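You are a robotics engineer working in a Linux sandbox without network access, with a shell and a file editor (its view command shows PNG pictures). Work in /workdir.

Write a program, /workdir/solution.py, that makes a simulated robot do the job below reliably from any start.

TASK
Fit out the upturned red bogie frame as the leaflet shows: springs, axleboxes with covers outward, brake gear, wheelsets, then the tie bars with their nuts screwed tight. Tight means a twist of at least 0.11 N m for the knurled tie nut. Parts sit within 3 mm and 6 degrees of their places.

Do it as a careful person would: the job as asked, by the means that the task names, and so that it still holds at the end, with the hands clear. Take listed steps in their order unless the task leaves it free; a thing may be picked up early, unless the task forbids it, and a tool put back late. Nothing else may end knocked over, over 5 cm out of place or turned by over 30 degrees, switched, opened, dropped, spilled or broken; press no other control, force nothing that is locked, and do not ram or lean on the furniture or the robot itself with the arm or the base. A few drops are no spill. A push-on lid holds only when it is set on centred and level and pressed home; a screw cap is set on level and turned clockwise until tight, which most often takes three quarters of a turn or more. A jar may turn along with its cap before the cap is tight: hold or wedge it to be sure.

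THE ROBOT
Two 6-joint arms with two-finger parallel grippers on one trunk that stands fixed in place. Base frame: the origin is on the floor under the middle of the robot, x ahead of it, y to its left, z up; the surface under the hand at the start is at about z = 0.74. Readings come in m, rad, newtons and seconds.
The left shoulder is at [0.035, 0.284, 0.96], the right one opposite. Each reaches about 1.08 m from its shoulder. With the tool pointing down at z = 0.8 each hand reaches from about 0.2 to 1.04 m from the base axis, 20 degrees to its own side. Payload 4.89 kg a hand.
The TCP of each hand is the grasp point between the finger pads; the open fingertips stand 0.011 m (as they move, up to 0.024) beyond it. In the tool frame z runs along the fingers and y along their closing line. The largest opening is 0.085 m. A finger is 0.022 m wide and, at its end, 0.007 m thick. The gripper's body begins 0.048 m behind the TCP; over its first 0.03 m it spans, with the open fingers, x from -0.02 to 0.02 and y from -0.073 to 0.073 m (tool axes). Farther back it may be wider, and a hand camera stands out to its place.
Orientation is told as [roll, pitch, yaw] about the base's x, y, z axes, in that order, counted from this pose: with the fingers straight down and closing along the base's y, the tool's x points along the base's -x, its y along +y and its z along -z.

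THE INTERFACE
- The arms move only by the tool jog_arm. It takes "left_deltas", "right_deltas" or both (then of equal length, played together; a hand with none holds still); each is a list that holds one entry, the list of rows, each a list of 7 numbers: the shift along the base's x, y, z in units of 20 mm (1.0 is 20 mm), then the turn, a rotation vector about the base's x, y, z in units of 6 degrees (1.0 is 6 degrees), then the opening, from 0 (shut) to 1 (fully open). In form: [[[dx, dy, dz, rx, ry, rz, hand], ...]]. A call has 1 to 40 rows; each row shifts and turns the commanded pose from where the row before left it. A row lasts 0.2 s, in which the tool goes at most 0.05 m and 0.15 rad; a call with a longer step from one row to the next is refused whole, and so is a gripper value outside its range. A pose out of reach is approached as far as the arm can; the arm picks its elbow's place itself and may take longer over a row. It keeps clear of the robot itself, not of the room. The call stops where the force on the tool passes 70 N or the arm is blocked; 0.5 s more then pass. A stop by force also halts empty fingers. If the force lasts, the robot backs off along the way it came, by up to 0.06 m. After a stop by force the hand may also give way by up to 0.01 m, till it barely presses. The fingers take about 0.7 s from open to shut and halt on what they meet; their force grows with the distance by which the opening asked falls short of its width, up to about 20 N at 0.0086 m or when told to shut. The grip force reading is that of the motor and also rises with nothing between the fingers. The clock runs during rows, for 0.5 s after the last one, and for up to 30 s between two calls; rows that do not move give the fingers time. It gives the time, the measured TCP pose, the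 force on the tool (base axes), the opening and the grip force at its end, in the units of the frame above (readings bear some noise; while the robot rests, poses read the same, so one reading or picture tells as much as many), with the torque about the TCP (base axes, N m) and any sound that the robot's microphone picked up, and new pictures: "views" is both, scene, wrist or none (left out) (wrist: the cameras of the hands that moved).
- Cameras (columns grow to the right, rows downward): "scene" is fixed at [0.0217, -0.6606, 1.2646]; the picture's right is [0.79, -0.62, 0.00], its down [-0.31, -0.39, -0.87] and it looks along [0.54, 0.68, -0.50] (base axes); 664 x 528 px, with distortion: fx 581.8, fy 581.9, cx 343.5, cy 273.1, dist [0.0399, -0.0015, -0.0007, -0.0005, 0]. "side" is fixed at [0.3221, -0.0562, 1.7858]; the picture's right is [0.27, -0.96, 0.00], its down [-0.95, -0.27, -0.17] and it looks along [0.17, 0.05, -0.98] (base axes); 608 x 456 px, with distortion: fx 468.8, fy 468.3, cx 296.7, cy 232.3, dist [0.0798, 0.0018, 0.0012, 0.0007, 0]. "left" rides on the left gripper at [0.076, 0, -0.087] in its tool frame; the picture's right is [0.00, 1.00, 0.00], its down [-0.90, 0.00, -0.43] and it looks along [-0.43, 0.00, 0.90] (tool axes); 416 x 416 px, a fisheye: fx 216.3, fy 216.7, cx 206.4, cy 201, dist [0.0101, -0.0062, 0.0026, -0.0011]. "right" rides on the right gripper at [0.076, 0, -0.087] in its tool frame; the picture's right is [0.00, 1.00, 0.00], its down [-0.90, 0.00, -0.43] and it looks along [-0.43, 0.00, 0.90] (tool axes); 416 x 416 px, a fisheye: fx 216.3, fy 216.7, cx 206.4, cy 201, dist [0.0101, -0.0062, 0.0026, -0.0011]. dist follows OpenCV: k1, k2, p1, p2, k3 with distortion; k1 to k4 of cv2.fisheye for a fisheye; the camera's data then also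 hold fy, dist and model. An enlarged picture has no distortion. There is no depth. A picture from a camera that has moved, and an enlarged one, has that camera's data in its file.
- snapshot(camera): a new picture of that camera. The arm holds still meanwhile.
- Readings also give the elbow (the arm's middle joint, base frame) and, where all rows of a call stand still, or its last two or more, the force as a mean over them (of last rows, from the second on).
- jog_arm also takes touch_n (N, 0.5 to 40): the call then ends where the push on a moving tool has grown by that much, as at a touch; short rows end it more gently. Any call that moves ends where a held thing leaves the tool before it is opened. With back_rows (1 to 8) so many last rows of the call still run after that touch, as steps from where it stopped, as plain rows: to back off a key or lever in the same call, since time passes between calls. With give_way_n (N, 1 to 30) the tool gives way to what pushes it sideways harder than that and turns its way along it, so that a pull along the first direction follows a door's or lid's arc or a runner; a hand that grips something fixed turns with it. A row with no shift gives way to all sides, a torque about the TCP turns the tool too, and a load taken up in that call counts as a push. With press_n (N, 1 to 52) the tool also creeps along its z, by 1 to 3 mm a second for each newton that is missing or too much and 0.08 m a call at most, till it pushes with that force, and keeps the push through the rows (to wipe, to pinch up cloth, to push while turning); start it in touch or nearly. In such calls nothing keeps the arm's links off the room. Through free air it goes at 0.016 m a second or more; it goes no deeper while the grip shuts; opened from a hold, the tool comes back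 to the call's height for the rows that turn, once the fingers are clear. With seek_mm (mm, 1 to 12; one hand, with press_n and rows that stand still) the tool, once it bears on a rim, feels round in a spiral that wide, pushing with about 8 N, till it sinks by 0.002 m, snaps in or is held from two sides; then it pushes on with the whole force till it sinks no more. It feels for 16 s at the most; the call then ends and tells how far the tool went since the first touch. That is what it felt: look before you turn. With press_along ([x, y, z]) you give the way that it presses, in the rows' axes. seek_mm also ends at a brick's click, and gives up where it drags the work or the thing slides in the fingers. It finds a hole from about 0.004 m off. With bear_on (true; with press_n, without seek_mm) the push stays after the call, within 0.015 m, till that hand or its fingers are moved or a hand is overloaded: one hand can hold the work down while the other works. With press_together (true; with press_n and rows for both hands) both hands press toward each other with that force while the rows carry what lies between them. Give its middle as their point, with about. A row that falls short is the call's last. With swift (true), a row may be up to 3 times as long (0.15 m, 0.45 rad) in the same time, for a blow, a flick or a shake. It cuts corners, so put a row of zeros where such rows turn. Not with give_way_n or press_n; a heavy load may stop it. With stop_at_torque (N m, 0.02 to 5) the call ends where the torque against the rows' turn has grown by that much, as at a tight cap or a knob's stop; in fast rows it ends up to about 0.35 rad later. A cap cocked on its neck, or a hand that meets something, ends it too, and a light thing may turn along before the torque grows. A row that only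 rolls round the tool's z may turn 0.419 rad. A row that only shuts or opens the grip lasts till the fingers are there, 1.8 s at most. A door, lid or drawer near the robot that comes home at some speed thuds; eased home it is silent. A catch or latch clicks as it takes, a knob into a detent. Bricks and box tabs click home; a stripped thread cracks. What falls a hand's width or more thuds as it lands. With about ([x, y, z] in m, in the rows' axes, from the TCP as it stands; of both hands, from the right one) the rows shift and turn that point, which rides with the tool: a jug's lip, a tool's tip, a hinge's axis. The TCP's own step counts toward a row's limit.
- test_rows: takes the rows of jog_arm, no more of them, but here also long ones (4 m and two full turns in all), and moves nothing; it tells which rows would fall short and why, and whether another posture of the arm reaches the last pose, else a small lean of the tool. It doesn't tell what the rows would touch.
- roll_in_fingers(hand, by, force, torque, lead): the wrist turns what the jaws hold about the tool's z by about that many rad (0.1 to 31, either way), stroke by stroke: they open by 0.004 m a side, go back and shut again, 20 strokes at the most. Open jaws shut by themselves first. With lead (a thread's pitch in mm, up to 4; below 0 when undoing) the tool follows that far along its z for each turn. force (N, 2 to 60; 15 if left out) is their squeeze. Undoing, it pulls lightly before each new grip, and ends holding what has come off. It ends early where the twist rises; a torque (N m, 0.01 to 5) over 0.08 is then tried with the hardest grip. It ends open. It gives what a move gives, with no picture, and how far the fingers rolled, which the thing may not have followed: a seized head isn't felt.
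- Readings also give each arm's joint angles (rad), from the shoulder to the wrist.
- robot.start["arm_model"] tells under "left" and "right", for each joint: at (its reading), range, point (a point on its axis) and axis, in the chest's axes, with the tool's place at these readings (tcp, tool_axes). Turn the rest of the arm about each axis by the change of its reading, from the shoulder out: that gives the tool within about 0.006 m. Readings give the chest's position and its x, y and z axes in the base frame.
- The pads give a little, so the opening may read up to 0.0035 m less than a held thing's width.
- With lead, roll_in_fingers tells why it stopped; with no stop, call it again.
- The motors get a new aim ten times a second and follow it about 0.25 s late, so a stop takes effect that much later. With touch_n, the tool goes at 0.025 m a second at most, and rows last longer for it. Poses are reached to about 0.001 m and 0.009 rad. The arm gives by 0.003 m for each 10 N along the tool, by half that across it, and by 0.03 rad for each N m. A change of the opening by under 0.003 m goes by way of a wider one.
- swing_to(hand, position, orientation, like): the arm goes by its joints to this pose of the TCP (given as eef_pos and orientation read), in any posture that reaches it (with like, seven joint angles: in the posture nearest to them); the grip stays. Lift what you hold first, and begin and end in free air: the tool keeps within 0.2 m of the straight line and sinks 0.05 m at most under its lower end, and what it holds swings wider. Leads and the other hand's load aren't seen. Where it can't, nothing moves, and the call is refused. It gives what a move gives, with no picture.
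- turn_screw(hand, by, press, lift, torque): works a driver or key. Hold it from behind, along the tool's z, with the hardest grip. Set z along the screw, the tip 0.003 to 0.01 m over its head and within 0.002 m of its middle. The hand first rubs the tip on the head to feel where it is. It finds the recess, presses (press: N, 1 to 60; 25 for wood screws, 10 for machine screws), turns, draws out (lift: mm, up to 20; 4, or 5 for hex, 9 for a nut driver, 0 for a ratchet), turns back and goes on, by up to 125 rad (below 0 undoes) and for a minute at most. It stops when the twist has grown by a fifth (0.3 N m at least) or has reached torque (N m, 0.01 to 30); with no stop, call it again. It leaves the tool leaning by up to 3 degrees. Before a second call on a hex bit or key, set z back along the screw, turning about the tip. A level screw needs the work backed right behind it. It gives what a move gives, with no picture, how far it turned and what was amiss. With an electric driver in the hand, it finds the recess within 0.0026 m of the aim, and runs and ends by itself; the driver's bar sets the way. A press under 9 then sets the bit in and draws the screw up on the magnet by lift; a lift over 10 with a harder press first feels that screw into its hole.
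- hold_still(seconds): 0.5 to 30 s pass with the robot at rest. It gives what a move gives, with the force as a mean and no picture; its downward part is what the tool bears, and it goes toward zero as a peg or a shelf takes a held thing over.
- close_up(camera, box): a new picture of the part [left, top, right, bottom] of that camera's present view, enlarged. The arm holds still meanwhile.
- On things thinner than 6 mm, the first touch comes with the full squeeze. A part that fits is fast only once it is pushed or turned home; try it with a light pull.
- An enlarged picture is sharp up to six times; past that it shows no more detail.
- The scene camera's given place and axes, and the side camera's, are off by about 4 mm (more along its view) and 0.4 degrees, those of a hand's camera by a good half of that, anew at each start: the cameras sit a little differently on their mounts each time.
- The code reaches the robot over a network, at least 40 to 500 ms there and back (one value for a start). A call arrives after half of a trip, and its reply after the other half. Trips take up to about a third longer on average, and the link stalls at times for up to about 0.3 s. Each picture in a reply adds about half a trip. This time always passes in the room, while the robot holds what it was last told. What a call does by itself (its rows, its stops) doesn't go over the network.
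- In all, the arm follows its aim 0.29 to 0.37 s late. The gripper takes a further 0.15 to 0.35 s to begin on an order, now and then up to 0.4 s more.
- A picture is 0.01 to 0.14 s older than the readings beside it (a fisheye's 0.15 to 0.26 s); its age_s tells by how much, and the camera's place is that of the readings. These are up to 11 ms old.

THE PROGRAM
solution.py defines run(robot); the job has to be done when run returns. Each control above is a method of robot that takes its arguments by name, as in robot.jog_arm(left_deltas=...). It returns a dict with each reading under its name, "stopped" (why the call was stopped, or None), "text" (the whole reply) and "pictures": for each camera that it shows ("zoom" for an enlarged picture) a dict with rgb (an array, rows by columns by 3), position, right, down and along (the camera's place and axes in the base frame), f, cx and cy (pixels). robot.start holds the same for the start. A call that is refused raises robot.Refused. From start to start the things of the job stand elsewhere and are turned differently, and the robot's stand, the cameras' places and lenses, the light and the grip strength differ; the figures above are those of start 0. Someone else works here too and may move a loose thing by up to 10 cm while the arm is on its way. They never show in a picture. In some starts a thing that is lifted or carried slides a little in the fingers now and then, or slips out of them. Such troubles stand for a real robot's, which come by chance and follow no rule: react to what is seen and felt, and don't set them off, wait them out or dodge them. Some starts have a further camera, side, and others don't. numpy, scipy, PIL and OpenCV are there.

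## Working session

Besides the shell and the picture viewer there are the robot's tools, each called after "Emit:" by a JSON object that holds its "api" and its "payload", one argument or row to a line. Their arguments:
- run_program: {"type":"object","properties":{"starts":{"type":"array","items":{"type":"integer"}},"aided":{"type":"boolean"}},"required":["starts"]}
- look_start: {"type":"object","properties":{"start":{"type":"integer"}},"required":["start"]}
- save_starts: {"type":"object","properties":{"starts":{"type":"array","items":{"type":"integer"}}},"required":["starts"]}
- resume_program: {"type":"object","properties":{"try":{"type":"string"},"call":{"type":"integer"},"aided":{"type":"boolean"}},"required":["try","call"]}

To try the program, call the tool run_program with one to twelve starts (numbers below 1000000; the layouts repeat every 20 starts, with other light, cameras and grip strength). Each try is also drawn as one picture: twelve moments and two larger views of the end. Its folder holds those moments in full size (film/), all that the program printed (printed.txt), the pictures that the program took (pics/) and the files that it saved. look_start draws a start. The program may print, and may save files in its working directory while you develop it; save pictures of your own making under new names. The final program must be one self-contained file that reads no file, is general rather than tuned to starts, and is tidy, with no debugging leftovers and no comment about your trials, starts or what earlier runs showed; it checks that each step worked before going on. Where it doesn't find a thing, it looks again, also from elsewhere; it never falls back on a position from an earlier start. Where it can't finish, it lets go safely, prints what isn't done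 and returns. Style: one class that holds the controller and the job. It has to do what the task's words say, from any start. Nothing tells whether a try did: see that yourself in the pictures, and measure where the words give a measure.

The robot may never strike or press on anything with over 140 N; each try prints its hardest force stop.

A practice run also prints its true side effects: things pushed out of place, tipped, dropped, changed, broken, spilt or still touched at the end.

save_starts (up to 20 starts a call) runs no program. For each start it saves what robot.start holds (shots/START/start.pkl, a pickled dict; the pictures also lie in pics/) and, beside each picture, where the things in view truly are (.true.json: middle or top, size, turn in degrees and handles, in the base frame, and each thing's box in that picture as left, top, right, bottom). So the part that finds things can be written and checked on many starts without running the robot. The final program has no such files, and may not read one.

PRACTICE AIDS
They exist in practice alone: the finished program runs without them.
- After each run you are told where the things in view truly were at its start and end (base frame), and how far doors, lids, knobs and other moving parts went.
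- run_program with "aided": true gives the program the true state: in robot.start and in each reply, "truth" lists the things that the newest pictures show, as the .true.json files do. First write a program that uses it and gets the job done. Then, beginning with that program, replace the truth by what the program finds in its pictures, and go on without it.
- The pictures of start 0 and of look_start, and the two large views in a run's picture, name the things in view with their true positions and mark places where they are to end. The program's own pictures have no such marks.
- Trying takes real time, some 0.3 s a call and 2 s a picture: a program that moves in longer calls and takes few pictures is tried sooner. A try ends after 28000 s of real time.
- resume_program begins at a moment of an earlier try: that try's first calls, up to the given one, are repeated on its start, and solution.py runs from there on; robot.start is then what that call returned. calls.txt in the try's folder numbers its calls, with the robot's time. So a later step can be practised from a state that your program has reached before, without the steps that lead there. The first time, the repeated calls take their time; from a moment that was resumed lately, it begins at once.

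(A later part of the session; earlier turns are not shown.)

View /workdir/tmp/a.png

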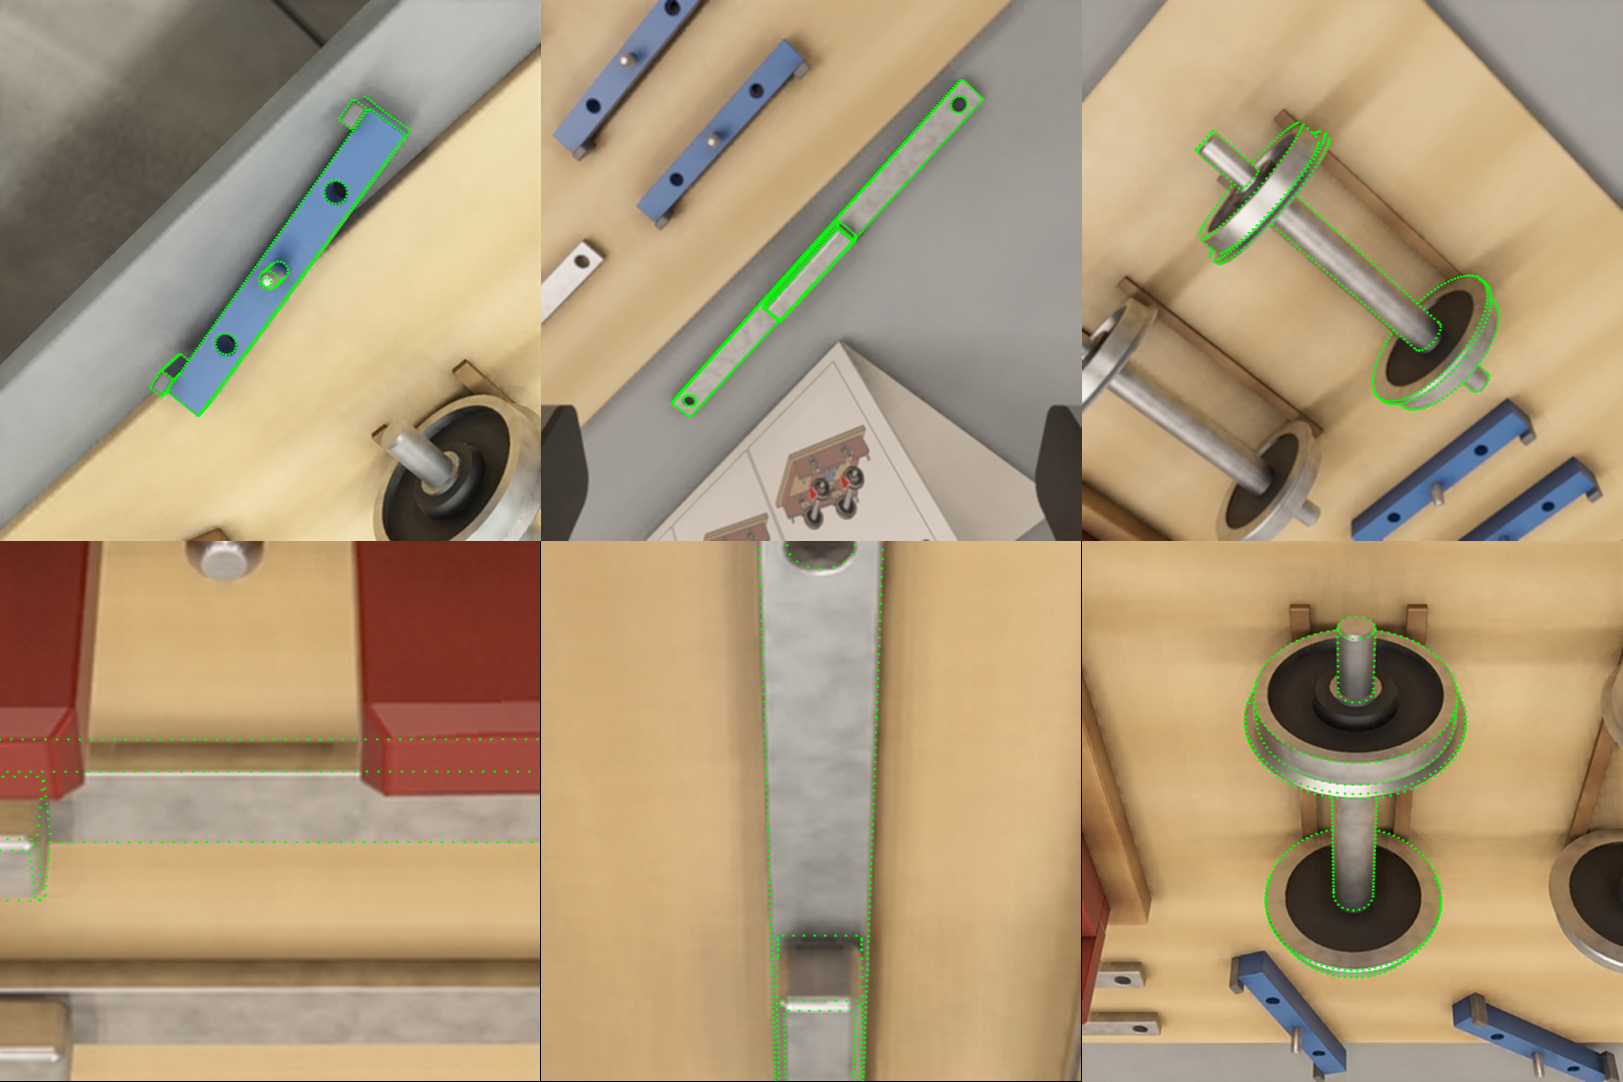

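```bash
cd /workdir && ls && wc -l src/*.py && cat src/a_geometry.py src/b_vision.py
```

```text
__pycache__
ba.py
base.py
core.py
dev.py
dv.py
fitframe4.py
fitparts.py
layouts.py
mech.py
mosaic.py
off.py
old
ortho.py
pics
plot.py
runs
shots
solution.py
src
start0
t1.py
t2.py
t3.py
t4.py
t5.py
t6.py
tmp
tools_montage.py
  206 src/a_geometry.py
  162 src/b_vision.py
   75 src/c_models.py
   53 src/d_kinds.py
  113 src/e_arm.py
   41 src/f_scene.py
  650 total
"""Fits out the wagon bogie: springs, axleboxes, brake gear, wheelsets, tie bars and nuts.

Each thing has a solid model. Its pose comes from matching the model's edges to the pictures of the hand cameras,
and the same solids keep the hand clear of its surroundings. Poses are 4 x 4 matrices in metres; models are
written in millimetres.
"""
import functools
import itertools
from types import SimpleNamespace as Record

import cv2
import numpy as np
from scipy.spatial import ConvexHull, cKDTree
from scipy.spatial.transform import Rotation

MM = 1e-3
X, Y, Z = np.eye(3)
SIGNS = list(itertools.product((-1, 1), repeat=2))
QUARTER = np.pi / 2


# ---------------------------------------------------------------------------------------------------- poses

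def unit(v):
    return v / (np.linalg.norm(v, axis=-1, keepdims=True) + 1e-12)


def mm(*values):
    return MM * np.array(values, float)


def pose(shift=(0, 0, 0), turn=(0, 0, 0)):
    """The pose with this shift and this turn, which is a rotation vector or a matrix."""
    T = np.eye(4)
    turn = np.asarray(turn, float)
    T[:3, :3] = turn if turn.ndim == 2 else cv2.Rodrigues(turn)[0]
    T[:3, 3] = shift
    return T


def inverse(T):
    return pose(-T[:3, :3].T @ T[:3, 3], T[:3, :3].T)


def apply(T, points):
    return np.asarray(points) @ T[:3, :3].T + T[:3, 3]


def nudged(T, shift=(0, 0, 0), turn=(0, 0, 0)):
    """T shifted, and turned about its own origin, in the outer frame's axes."""
    return pose(T[:3, 3] + shift, pose(turn=turn)[:3, :3] @ T[:3, :3])


def change(A, B):
    """The shift and the turn that nudge A into B."""
    return B[:3, 3] - A[:3, 3], Rotation.from_matrix(B[:3, :3] @ A[:3, :3].T).as_rotvec()


def swing(a, b):
    """The shortest turn from direction a to direction b."""
    axis = np.cross(a, b)
    return unit(axis) * np.arctan2(np.linalg.norm(axis), np.dot(a, b))


def tilt_of(T):
    return np.arccos(np.clip(T[2, 2], -1, 1))


# ---------------------------------------------------------------------------------------------------- solids

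def block(x, y, length, width, low, high, top=(0, 0, 0), foot=(0, 0, 0)):
    """Corners of a box; top and foot are chamfers along x, y and z."""
    levels = [(foot[0], foot[1], low), (0, 0, low + foot[2]), (0, 0, high - top[2]), (top[0], top[1], high)]
    return mm(*[[x + i * (length / 2 - a), y + j * (width / 2 - b), z] for a, b, z in levels for i, j in SIGNS])


def rod(x, y, low, high, radius, top_radius=None, turn=(0, 0, 0)):
    """A cylinder or cone along z, then turned about the model's origin."""
    return pose(turn=turn) @ pose(mm(x, y, low)), *mm(high - low, radius, top_radius or radius)


def pin(x, y, low, high, radius, point, tip_radius):
    return [rod(x, y, low, high - point, radius), rod(x, y, high - point, high, radius, tip_radius)]


def circle(at, height, radius, count):
    angle = np.arange(count) * 2 * np.pi / count
    out = np.c_[np.cos(angle), np.sin(angle), 0 * angle]
    return apply(at, radius * out + height * Z), np.cross(Z, out) @ at[:3, :3].T


def line(a, b, pitch):
    count = max(1, round(np.linalg.norm(b - a) / pitch))
    return a + np.outer((np.arange(count) + 0.5) / count, b - a), np.tile(unit(b - a), (count, 1))


def solid(blocks=(), rods=(), holes=(), pitch=1.0):
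    """A union of convex pieces, with points every `pitch` along its edges; holes are rims (x, y, z, radius)."""
    hulls = [ConvexHull(corners) for corners in blocks]
    edges = [line(*hull.points[np.delete(hull.simplices[face], k)], pitch * MM)
             for hull in hulls for face, others in enumerate(hull.neighbors) for k, other in enumerate(others)
             if face < other and hull.equations[face, :3] @ hull.equations[other, :3] < 0.99]
    rims = [(pose(mm(x, y, z)), 0, radius * MM) for x, y, z, radius in holes]
    for at, height, radius, top_radius in rods:
        rims += [(at, 0, radius), (at, height, top_radius)]
        hulls.append(ConvexHull(np.concatenate([circle(*rim, 16)[0] for rim in rims[-2:]])))
    faces = [np.unique(hull.equations.round(7), axis=0) for hull in hulls]
    pieces = [hull.points[hull.vertices] for hull in hulls]
    body = Record(planes=np.concatenate(faces), first=np.cumsum([0] + [len(f) for f in faces[:-1]]), rods=rods,
                  wire=None, pitch=pitch * MM, pieces=pieces, corners=np.concatenate(pieces))
    if edges:
        points, along = map(np.concatenate, zip(*edges))
        u = 0.2 * MM * unit(np.cross(along, [0.53, 0.31, 0.79]))
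        filled = np.mean([distance(body, points + np.cos(a) * u + np.sin(a) * np.cross(along, u)) < 0
                          for a in np.arange(32) * np.pi / 16], axis=0)
        crease = (abs(filled - 0.5) > 0.04) & (filled < 0.9)
        edges = [(points[crease], along[crease])]
    edges += [circle(*rim, max(8, round(2 * np.pi * rim[2] / body.pitch))) for rim in rims]
    points, along = map(np.concatenate, zip(*edges))
    once = np.sort(np.unique(points.round(6), axis=0, return_index=True)[1])
    body.points, body.along = points[once], along[once]
    body.middle = (body.corners.min(axis=0) + body.corners.max(axis=0)) / 2
    body.radius = np.linalg.norm(body.corners - body.middle, axis=1).max()
    return body


def coil(radius, height, gauge, turns, end_rise):
    """A spring with close-wound end turns: a cylinder to the touch and a wire to the eye."""
    body = solid(rods=[rod(0, 0, 0, height, radius + gauge / 2)])
    angle = np.arange(0, 2 * np.pi * turns, body.pitch / MM / radius)
    ends = gauge / 2 + np.array([0, end_rise])
    rise = np.interp(angle / (2 * np.pi), [0, 1, turns - 1, turns], np.r_[ends, height - ends[::-1]])
    path = MM * np.c_[radius * np.cos(angle), radius * np.sin(angle), rise]
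    body.wire = Record(path=path, along=unit(np.gradient(path, axis=0)), radius=gauge / 2 * MM)
    return body


def distance(body, points):
    """How far the points lie outside the solid, at the least; negative inside."""
    return np.maximum.reduceat(points @ body.planes[:, :3].T + body.planes[:, 3], body.first, axis=1).min(axis=1)


def clearance(body, T, things, enough=0.02):
    """The least distance between a solid at T and the things, or `enough` if that is less."""
    for thing in things:
        relative = inverse(thing.pose) @ T
        for one, other, between in (body, thing.body, relative), (thing.body, body, inverse(relative)):
            points = apply(between, np.r_[one.points, one.corners])
            near = ((points > other.corners.min(axis=0) - enough) & (points < other.corners.max(axis=0) + enough)).all(1)
            if near.any():
                enough = min(enough, distance(other, points[near]).min())
            if enough < 0:
                return enough
    return enough


def hidden(body, points, eye, grow=-0.12 * MM):
    """Which points the solid, grown by so much, hides from the eye."""
    near = (points @ body.planes[:, :3].T + body.planes[:, 3] - grow).astype(np.float32)
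    far = (body.planes[:, :3] @ eye + body.planes[:, 3] - grow).astype(np.float32)
    falling = near > far
    with np.errstate(divide="ignore", invalid="ignore"):
        cut = near / (near - far)
    enter = np.maximum.reduceat(np.where(near > 0, np.where(falling, cut, 2), 0), body.first, axis=1)
    leave = np.minimum.reduceat(np.where((far > 0) & ~falling, cut, 1), body.first, axis=1)
    return (enter < leave).any(axis=1)


def wire_outline(wire, eye, skip):
    side = wire.radius * unit(np.cross(wire.along, wire.path - eye))
    points, along = np.r_[wire.path + side, wire.path - side][::skip], np.r_[wire.along, wire.along][::skip]
    sight = unit(eye - points)
    ahead = sight @ wire.path.T - np.sum(sight * points, axis=1)[:, None]
    aside = np.sum(points ** 2, axis=1)[:, None] + np.sum(wire.path ** 2, axis=1) - 2 * points @ wire.path.T - ahead ** 2
    keep = ~((ahead > wire.radius) & (aside < (0.97 * wire.radius) ** 2)).any(axis=1)
    return points[keep], along[keep]


def outline(body, eye, skip=1):
    """Points and directions of the edges and silhouettes that the eye sees, in the solid's frame."""
    if body.wire:
        return wire_outline(body.wire, eye, skip)
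    edges = [(body.points, body.along)]
    for at, height, radius, top_radius in body.rods:
        x, y, z = (eye - at[:3, 3]) @ at[:3, :3]
        share = (radius + (top_radius - radius) * z / height) / (np.hypot(x, y) + 1e-9)
        for sign in (-1, 1) if abs(share) < 0.67 else ():
            angle = np.arctan2(y, x) + sign * np.arccos(share)
            out = np.array([np.cos(angle), np.sin(angle), 0])
            edges.append(line(*apply(at, [radius * out, top_radius * out + height * Z]), body.pitch))
    points, along = (np.concatenate(column)[::skip] for column in zip(*edges))
    keep = (abs(np.sum(unit(points - eye) * along, axis=1)) < 0.97) & ~hidden(body, points, eye)
    return points[keep], along[keep]


def unscreened(points, eye, screens):
    """Which points none of the screening things hides from the eye."""
    keep = np.ones(len(points), bool)
    sight = unit(points - eye)
    for thing in screens:
        back = inverse(thing.pose)
        offset = apply(thing.pose, thing.body.middle) - eye
        near = keep & (offset @ offset - (sight @ offset) ** 2 < thing.body.radius ** 2)
        if near.any():
            keep[near] = ~hidden(thing.body, apply(back, points[near] - 1.5 * MM * sight[near]), apply(back, eye))
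    return keep


# ---------------------------------------------------------------------------------------------------- pictures

def make_view(picture, camera, hand):
    """An enlarged picture made ready for matching; `hand` is the gripper that may stand in its way."""
    tone = np.log(cv2.GaussianBlur(picture["rgb"].astype(np.float32), (0, 0), 0.8) + 20)
    tone = 2 * tone - tone.mean(axis=2, keepdims=True)
    axes = Rotation.from_matrix(np.array([picture["right"], picture["down"], picture["along"]]).T).as_matrix()
    return Record(rgb=picture["rgb"], tone=tone, slopes=slopes_of(tone), camera=camera, hand=hand, f=picture["f"],
                  centre=np.array([picture["cx"], picture["cy"]]), given=pose(picture["position"], axes))


def slopes_of(tone):
    """The colour gradient as a vector of doubled angle, so that its sign doesn't count."""
    gx, gy = (cv2.Scharr(tone, -1, *d) / 32 for d in ((1, 0), (0, 1)))
    return np.dstack([(gx * gx - gy * gy).mean(axis=2), 2 * (gx * gy).mean(axis=2)])


def steepness(slopes, nx, ny):
    """The strength of an edge with this normal; edges that run another way give nothing."""
    c, s, u, v = nx * nx - ny * ny, 2 * nx * ny, slopes[..., 0], slopes[..., 1]
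    return np.sqrt(np.maximum(u * c + v * s - 0.8 * abs(v * c - u * s), 0))


def eye_of(view):
    return view.given @ view.camera.fix


def project(view, points):
    p = apply(inverse(eye_of(view)), points)
    return view.centre + view.f * p[..., :2] / np.maximum(p[..., 2:], 0.01)


def in_picture(view, pixels):
    return ((pixels > 3) & (pixels < np.array(view.rgb.shape[1::-1]) - 4)).all(axis=-1)


def point_at(view, pixel, height):
    eye = eye_of(view)
    ray = eye[:3, :3] @ np.r_[(pixel - view.centre) / view.f, 1]
    return eye[:3, 3] + ray * (height - eye[2, 3]) / ray[2]


def edges_in(view, body, T, screens):
    eye = eye_of(view)[:3, 3]
    points, along = outline(body, apply(inverse(T), eye))
    world = apply(T, points)
    keep = in_picture(view, project(view, world))
    keep[keep] = unscreened(world[keep], eye, [view.hand, *screens])
    return points[keep], along[keep]


def nearest_edges(view, T, points, along, spread):
    """For each model point: its normal in the picture, the pixels from it to a real edge, and the trust in that."""
    world = apply(T, points)
    pixels = project(view, world)
    normal = unit(project(view, apply(T, points + 0.1 * MM * along)) - pixels)[:, ::-1] * [1, -1]
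    spread = max(1.0, spread * view.f / np.linalg.norm(world.mean(axis=0) - view.given[:3, 3]))
    reach = int(2.5 * spread + 2)
    grid = (pixels[:, None] + np.arange(-reach, reach + 1)[:, None] * normal[:, None]).astype(np.float32)
    profile = steepness(cv2.remap(view.slopes, grid, None, cv2.INTER_LINEAR), normal[:, :1], normal[:, 1:])
    before, mid, after = profile[:, :-2], profile[:, 1:-1], profile[:, 2:]
    peak = (mid > before) & (mid >= after)
    offset = np.arange(1 - reach, reach) + peak * 0.5 * (after - before) / np.maximum(2 * mid - before - after, 1e-9)
    near = peak * np.exp(-0.5 * (offset / spread) ** 2)
    best = np.arange(len(pixels)), (near * mid / (mid + 0.05)).argmax(axis=1)
    return normal, offset[best], near[best] * mid[best] ** 2 / (mid[best] ** 2 + 0.015 ** 2)


def refine(body, T, views, screens, spread, slack, axes=np.eye(3), cameras=()):
    """Pulls the pose onto the pictures' edges from up to `spread` away, and with it the mounts of `cameras`.

    `slack` tells how far T may be off: three shifts and three turns in `axes`. The result's `quality` is the
    share of the model's edges that were found, and its `gain` the length found less the length missed.
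    """
    start, firmness = T, np.r_[slack, np.tile(MOUNT_SLACK, len(cameras))] ** -2.0
    for spread in np.geomspace(spread, 0.25 * MM, 2 + int(1.5 * np.log(spread / (0.25 * MM)))):
        seen = [(view, *edges_in(view, body, T, screens)) for view in views]
        seen = [entry for entry in seen if len(entry[1]) > 3]
        for _ in range(3):
            drift = np.concatenate([v @ axes for v in change(start, T)]
                                   + [v for camera in cameras for v in change(pose(), camera.fix)])
            matrix, pull = np.diag(firmness), -firmness * drift
            for view, points, along in seen:
                normal, offset, trust = nearest_edges(view, T, points, along, spread)
                eye, world = eye_of(view), apply(T, points)
                local = apply(inverse(eye), world)
                across = np.c_[normal, -np.sum(normal * local[:, :2], axis=1) / local[:, 2]]
                outward = across @ eye[:3, :3].T
                rates = np.hstack([outward @ axes, np.cross(world - T[:3, 3], outward) @ axes]
                                  + [-np.c_[across, np.cross(local, across)] * (c is view.camera) for c in cameras])
                weight = trust * min(body.pitch / (6 * MM), 40 / len(points)) / spread ** 2
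                matrix += rates.T @ (rates * weight[:, None])
                pull += rates.T @ (weight * offset * local[:, 2] / view.f)
            step = np.linalg.solve(matrix, pull).reshape(-1, 2, 3)
            T = nudged(T, *step[0] @ axes.T)
            for camera, (shift, turn) in zip(cameras, step[1:]):
                camera.fix = camera.fix @ pose(shift, turn)
    trust = np.concatenate([[0]] + [nearest_edges(view, T, *edges, 0.35 * MM)[2] for view, *edges in seen])
    return Record(body=body, pose=T, quality=trust.mean(), gain=np.sum(trust - 0.4) * body.pitch)


def covered(view, things, border=3):
    """The pixels that the things cover, and so many round them."""
    mask = np.zeros(view.rgb.shape[:2], np.uint8)
    for thing in things:
        to_eye = inverse(eye_of(view)) @ thing.pose
        for piece in thing.body.pieces:
            p = apply(to_eye, piece)
            if p[:, 2].min() > 0.02:
                cv2.fillConvexPoly(mask, cv2.convexHull((view.centre + view.f * p[:, :2] / p[:, 2:]).astype(np.int32)), 1)
    return cv2.dilate(mask, np.ones((2 * border + 1,) * 2)) > 0


def yellowness(view):
    """About 0 for steel, above for brass and wood, below for blue."""
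    _, green, blue = np.log(cv2.GaussianBlur(view.rgb.astype(np.float32), (0, 0), 1.5) + 6).transpose(2, 0, 1)
    return green - blue


def corners_in(view):
    """The pixels where edges of several directions meet, as they do on every part; the strongest first."""
    strength = cv2.GaussianBlur(np.sqrt(abs(cv2.cornerMinEigenVal(view.tone[..., 2].copy(), 15))), (0, 0), 4)
    rows, columns = np.nonzero((strength > 0.05) & (strength == cv2.dilate(strength, np.ones((15, 15)))))
    return np.c_[columns, rows][np.argsort(-strength[rows, columns])]


def edge_maps(view, plane, reach, step, blind):
    """Evidence for edges of eight directions, laid flat on a plane; zero where the picture tells nothing."""
    ticks = np.arange(-reach, reach + 1) * step
    pixels = project(view, apply(plane, ticks[None, :, None] * X + ticks[:, None, None] * Y)).astype(np.float32)
    blur = 0.5 * step * view.f / np.linalg.norm(plane[:3, 3] - view.given[:3, 3])
    slopes = slopes_of(cv2.remap(cv2.GaussianBlur(view.tone, (0, 0), blur), pixels, None, cv2.INTER_LINEAR,
                                 borderMode=cv2.BORDER_REPLICATE))
    maps = np.array([steepness(slopes, -np.sin(a), np.cos(a)) for a in np.arange(8) * np.pi / 8])
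    seen = cv2.remap(np.float32(~blind), pixels, None, cv2.INTER_NEAREST)
    return np.float32((maps / (maps + 0.05) - 0.25) * seen)


def sweep(body, ground, stances, views, screens, span, step):
    """Slides the solid over the ground plane in each stance; gives (score, pose) for each, the best first."""
    height = np.mean([apply(stance, body.middle)[2] for stance in stances])
    slide, margin = int(span / step), int(1.5 * body.radius / step)
    scores = np.zeros((len(stances), 2 * slide + 1, 2 * slide + 1))
    skip = max(1, round(1.5 * step / body.pitch))
    for view in views:
        maps = edge_maps(view, ground @ pose(height * Z), slide + margin, step, covered(view, [view.hand, *screens]))
        windows = np.lib.stride_tricks.sliding_window_view(maps, scores.shape[1:], axis=(1, 2))
        eye = apply(inverse(ground), eye_of(view)[:3, 3])
        for score, stance in zip(scores, stances):
            points, along = outline(body, apply(inverse(stance), eye), skip)
            rays = apply(stance, [points, points + MM * along]) - eye
            spot, ahead = eye[:2] + rays[..., :2] * (height - eye[2]) / rays[..., 2:]
            direction = np.round(np.arctan2(*(ahead - spot).T[::-1]) * 8 / np.pi).astype(int) % 8
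            column, row = np.clip(np.round(spot / step).astype(int) + margin, 0, 2 * margin).T
            score += windows[direction, row, column].sum(axis=0) * skip * body.pitch
    found = []
    for score, stance in zip(scores, stances):
        row, column = np.unravel_index(score.argmax(), score.shape)
        found.append((score.max(), ground @ pose(step * np.array([column - slide, row - slide, 0])) @ stance))
    return sorted(found, key=lambda entry: -entry[0])
```

```bash
cd /workdir && cat src/c_models.py src/d_kinds.py
```

```text
# ---------------------------------------------------------------------------------------------------- the hand

FINGERS_DOWN = np.diag([-1.0, 1.0, -1.0])
FULL_GAP = 0.085
CAMERA_SLANT = 0.4445
MOUNT = pose([0.076, 0, -0.087], -CAMERA_SLANT * Y) @ pose(turn=QUARTER * Z)
MOUNT_SLACK = np.r_[mm(3, 3, 3), 0.005, 0.005, 0.005]


def tip_reach(gap):
    """How far the fingertips stand beyond the TCP at this opening."""
    return np.sqrt(0.0575 ** 2 - (gap / 2 - 0.0057) ** 2) - 0.0332


@functools.cache
def fingers(gap_mm):
    """The pads and their linkage in the tool's frame; each link is half a width and its joints (y, z, radius)."""
    inner, tip = gap_mm / 2, tip_reach(gap_mm * MM) / MM
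    knee_y, knee_z = np.interp(gap_mm, [0, 40, 85], [55.5, 60.7, 62.1]), np.interp(gap_mm, [0, 85], [-64, -87.6])
    links = [(11, [(inner + 3.75, tip - 3.75, 3.75), (inner + 3.75, tip - 34, 3.75)]),
             (8, [(inner + 10, tip - 14, 4), (inner + 7.5, tip - 44.5, 5), (inner + 14, tip - 44.5, 4)]),
             (9, [(inner + 10, tip - 34, 4), (inner + 7.5, tip - 44.5, 5), (inner + 25.5, tip - 51, 5)]),
             (19.5, [(inner + 7.5, tip - 44.5, 5.5), (13.2, -77.5, 6)]),
             (12, [(inner + 25.5, tip - 51, 5), (knee_y, knee_z, 6), (30.6, -83.5, 6)])]
    return solid([mm(*[[x, side * (y + i * r), z + j * r] for y, z, r in joints for i, j in SIGNS for x in (-half, half)])
                  for half, joints in links for side in (-1, 1)], pitch=3)


HOUSING = solid([block(0, 0, 75, 85, -150, -64, top=(20, 15, 14)), block(-45, 0, 20, 40, -140, -85),
                 apply(MOUNT, block(0, 0, 30, 30, -27, 0))], [rod(0, 0, -300, -150, 60, 45)], pitch=5)


# ---------------------------------------------------------------------------------------------------- the kit

def frame_body():
    lead_in = (2.2, 1.5, 3.55)
    blocks, rods = [block(0, 0, 262, 164, 0, 14.1), block(0, 0, 46.6, 128, 14.1, 33.6)], []
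    for side in -1, 1:
        blocks += [block(0, 64 * side, 239.4, 9.9, 14.1, 25.7), block(0, 64 * side, 84.4, 9.9, 25.7, 66.2, lead_in),
                   block(116 * side, 0, 7.5, 118.1, 14.1, 33.6)]
    for i, j in SIGNS:
        blocks.append(block(93.7 * i, 64 * j, 52, 9.9, 25.7, 66.2, lead_in))
        rods += [rod(55 * i, 64 * j, 23.3, 25.7, 9), *pin(55 * i, 64 * j, 25.7, 39.7, 3.75, 3, 1.75),
                 rod(15 * i, 28 * j, 33.6, 48, 5.8), *pin(15 * i, 28 * j, 48, 63.8, 2.7, 2, 1.4),
                 *pin(110 * i, 64 * j, 66.2, 84.1, 3, 1.5, 2)]
    return solid(blocks, rods, pitch=3)


def axlebox_body():
    blocks = [block(0, 0, 23.8, 19.8, 0, 9.9), block(0, 11.4, 23.8, 3, 0, 19.8)]
    blocks += [block(8.7 * i, 0, 6.4, 19.8, 9.9, 19.8, top=(1.5, 0, 3)) for i in (-1, 1)]
    blocks += [block(13.95 * i, 7.75 * j, 4.1, 4.3, 0, 16.7, foot=(0, 1.3, 2.5)) for i, j in SIGNS]
    return solid(blocks, [rod(0, -11, 12.9, 14, 8, turn=-QUARTER * X)])


def rims(offset, height, radius):
    return [(x, 0, z, radius) for x in {-offset, offset} for z in (0, height)]


FRAME = frame_body()
BOARD = solid([block(0, 0, 330, 800, 0, 9)], pitch=6)
SPRING_BODY = coil(5.75, 18, 2, 6, 1.6)
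AXLEBOX_BODY = axlebox_body()
BEAM_BODY = solid([block(0, 0, 104, 12, 0, 11.8)] + [block(48.8 * i, 8.25, 6.8, 4.5, 0, 15.8) for i in (-1, 1)],
                  pin(0, 0, 11.8, 25.5, 2.6, 2, 1.3), rims(28, 11.8, 3.2))
LINK_BODY = solid([block(0, 0, 43.7, 12.8, 0, 10.9)], holes=rims(15, 10.9, 3.4))
WHEELSET_BODY = solid(rods=[rod(0, 0, *sorted([i * a, i * b]), radius, turn=QUARTER * Y) for i in (-1, 1) for a, b, radius
                            in [(41.8, 43.8, 31), (43.8, 51.9, 27.8), (51.9, 73, 4.8)]]
                      + [rod(0, 0, -41.8, 41.8, 7, turn=QUARTER * Y)], pitch=2)
BAR_BODY = solid([block(0, 0, 238, 13.8, 0, 5.8), block(0, 0, 60, 11.9, 5.8, 17.6, top=(1, 1, 1))],
                 holes=rims(110, 5.8, 3.8), pitch=1.5)
NUT_BODY = solid(rods=[rod(0, 0, 0, 12, 7.9)], holes=rims(0, 12, 3.2))
LEAFLET = solid([apply(pose(turn=np.pi / 6 * Y), block(1, 0, 2, 420, 5, 303))], pitch=6)


def spins(count, span=2 * np.pi):
    return [pose(turn=span * k / count * Z) for k in range(count)]


def stances(body, turns, yaws):
    """The poses in which the solid lies on the plane z = 0 after each of the turns, at each of the yaws."""
    rests = [pose(turn=turn) for turn in turns]
    return [yaw @ nudged(rest, -apply(rest, body.corners)[:, 2].min() * Z) for rest in rests for yaw in yaws]


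def seats(x, y, z, heading=lambda i, j: 0):
    """The mirrored places of a kind of part in the frame; `heading` counts quarter turns."""
    return [pose(mm(x * i, y * j, z), heading(i, j) * QUARTER * Z) for i, j in SIGNS if (x or i > 0) and (y or j > 0)]


def hold(point, axis, width, depth, shifts=(0,)):
    """A way to pinch a part: the tips go `depth` past the point, which may lie `shifts` off the pads' middle."""
    return Record(point=mm(*point), axis=axis, width=width * MM, depth=depth * MM, shifts=mm(*shifts))


def kind_of_part(name, body, colour, symmetry, yaws, step, tumbles, holds, places, gates):
    """`tumbles` turn it from upright onto its other sides; `gates` are the heights over a place where it enters."""
    headings = spins(yaws, np.pi if symmetry == 2 else 2 * np.pi)
    return Record(name=name, body=body, colour=colour, spins=spins(symmetry), round=symmetry > 2, step=step * MM,
                  upright=stances(body, [0 * X], headings), holds=holds, seats=places, gates=mm(*gates),
                  fallen=stances(body, QUARTER * np.array(tumbles), spins(max(yaws, 16))))


BRASS, BLUE, STEEL = (0.17, 9), (-9, -0.1), (-0.2, 0.27)
SPRING = kind_of_part("spring", SPRING_BODY, BRASS, 24, 4, 0.7, [X],
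                      [hold((0, 0, 9), Y, 13.7, 4, (0, 3, -3, 6, -6))], seats(55, 64, 26), (44, 17))
AXLEBOX = kind_of_part("axlebox", AXLEBOX_BODY, BRASS, 1, 36, 1, [X, -X, Y, 2 * X],
                       [hold((0, 1.5, 10), Y, 23, 4), hold((0, 0, 9), X, 32, 4)],
                       seats(55, 64, 44, lambda i, j: 1 - j), (25,))
BEAM = kind_of_part("brake beam", BEAM_BODY, BLUE, 1, 72, 1.5, [X, -X, 2 * X],
                    [hold((0, 0, 6), Y, 12, 4, (0, 14, -14)), hold((0, 0, 19), X, 5.2, 4, (0, 6, -6))],
                    seats(15, 0, 48, lambda i, j: -i), (19,))
LINK = kind_of_part("brake link", LINK_BODY, BRASS, 2, 24, 1, [X],
                    [hold((0, 0, 5.5), Y, 12.8, 3.3, (0, 6, -6)), hold((0, 0, 5.5), X, 43.7, 3.3, (0, 6, -6))],
                    seats(0, 0, 60), (17,))
WHEELSET = kind_of_part("wheelset", WHEELSET_BODY, STEEL, 2, 36, 3, [],
                        [hold((0, 0, 0), Y, 13.7, 10)], seats(55, 0, 59, lambda i, j: 1), (16,))
BAR = kind_of_part("tie bar", BAR_BODY, STEEL, 2, 90, 2.5, [X],
                   [hold((0, 0, 11.7), Y, 11.9, 4, (0, 12, -12)), hold((0, 0, 11.7), X, 60, 3.5, (0, 6, -6))],
                   seats(0, 64, 66.2), (21,))
NUT = kind_of_part("nut", NUT_BODY, BRASS, 24, 1, 0.7, [X],
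                   [hold((0, 0, 6), Y, 15.3, 4, (0, 3, -3, 6, -6))], seats(110, 64, 72), (15,))
KINDS = [SPRING, AXLEBOX, BEAM, LINK, WHEELSET, BAR, NUT]

LEVEL_SLACK = np.r_[mm(10, 10, 0.3), 0.001, 0.001, 0.3]
TILTED_SLACK = np.r_[mm(5, 5, 3), 0.15, 0.15, 0.3]
```

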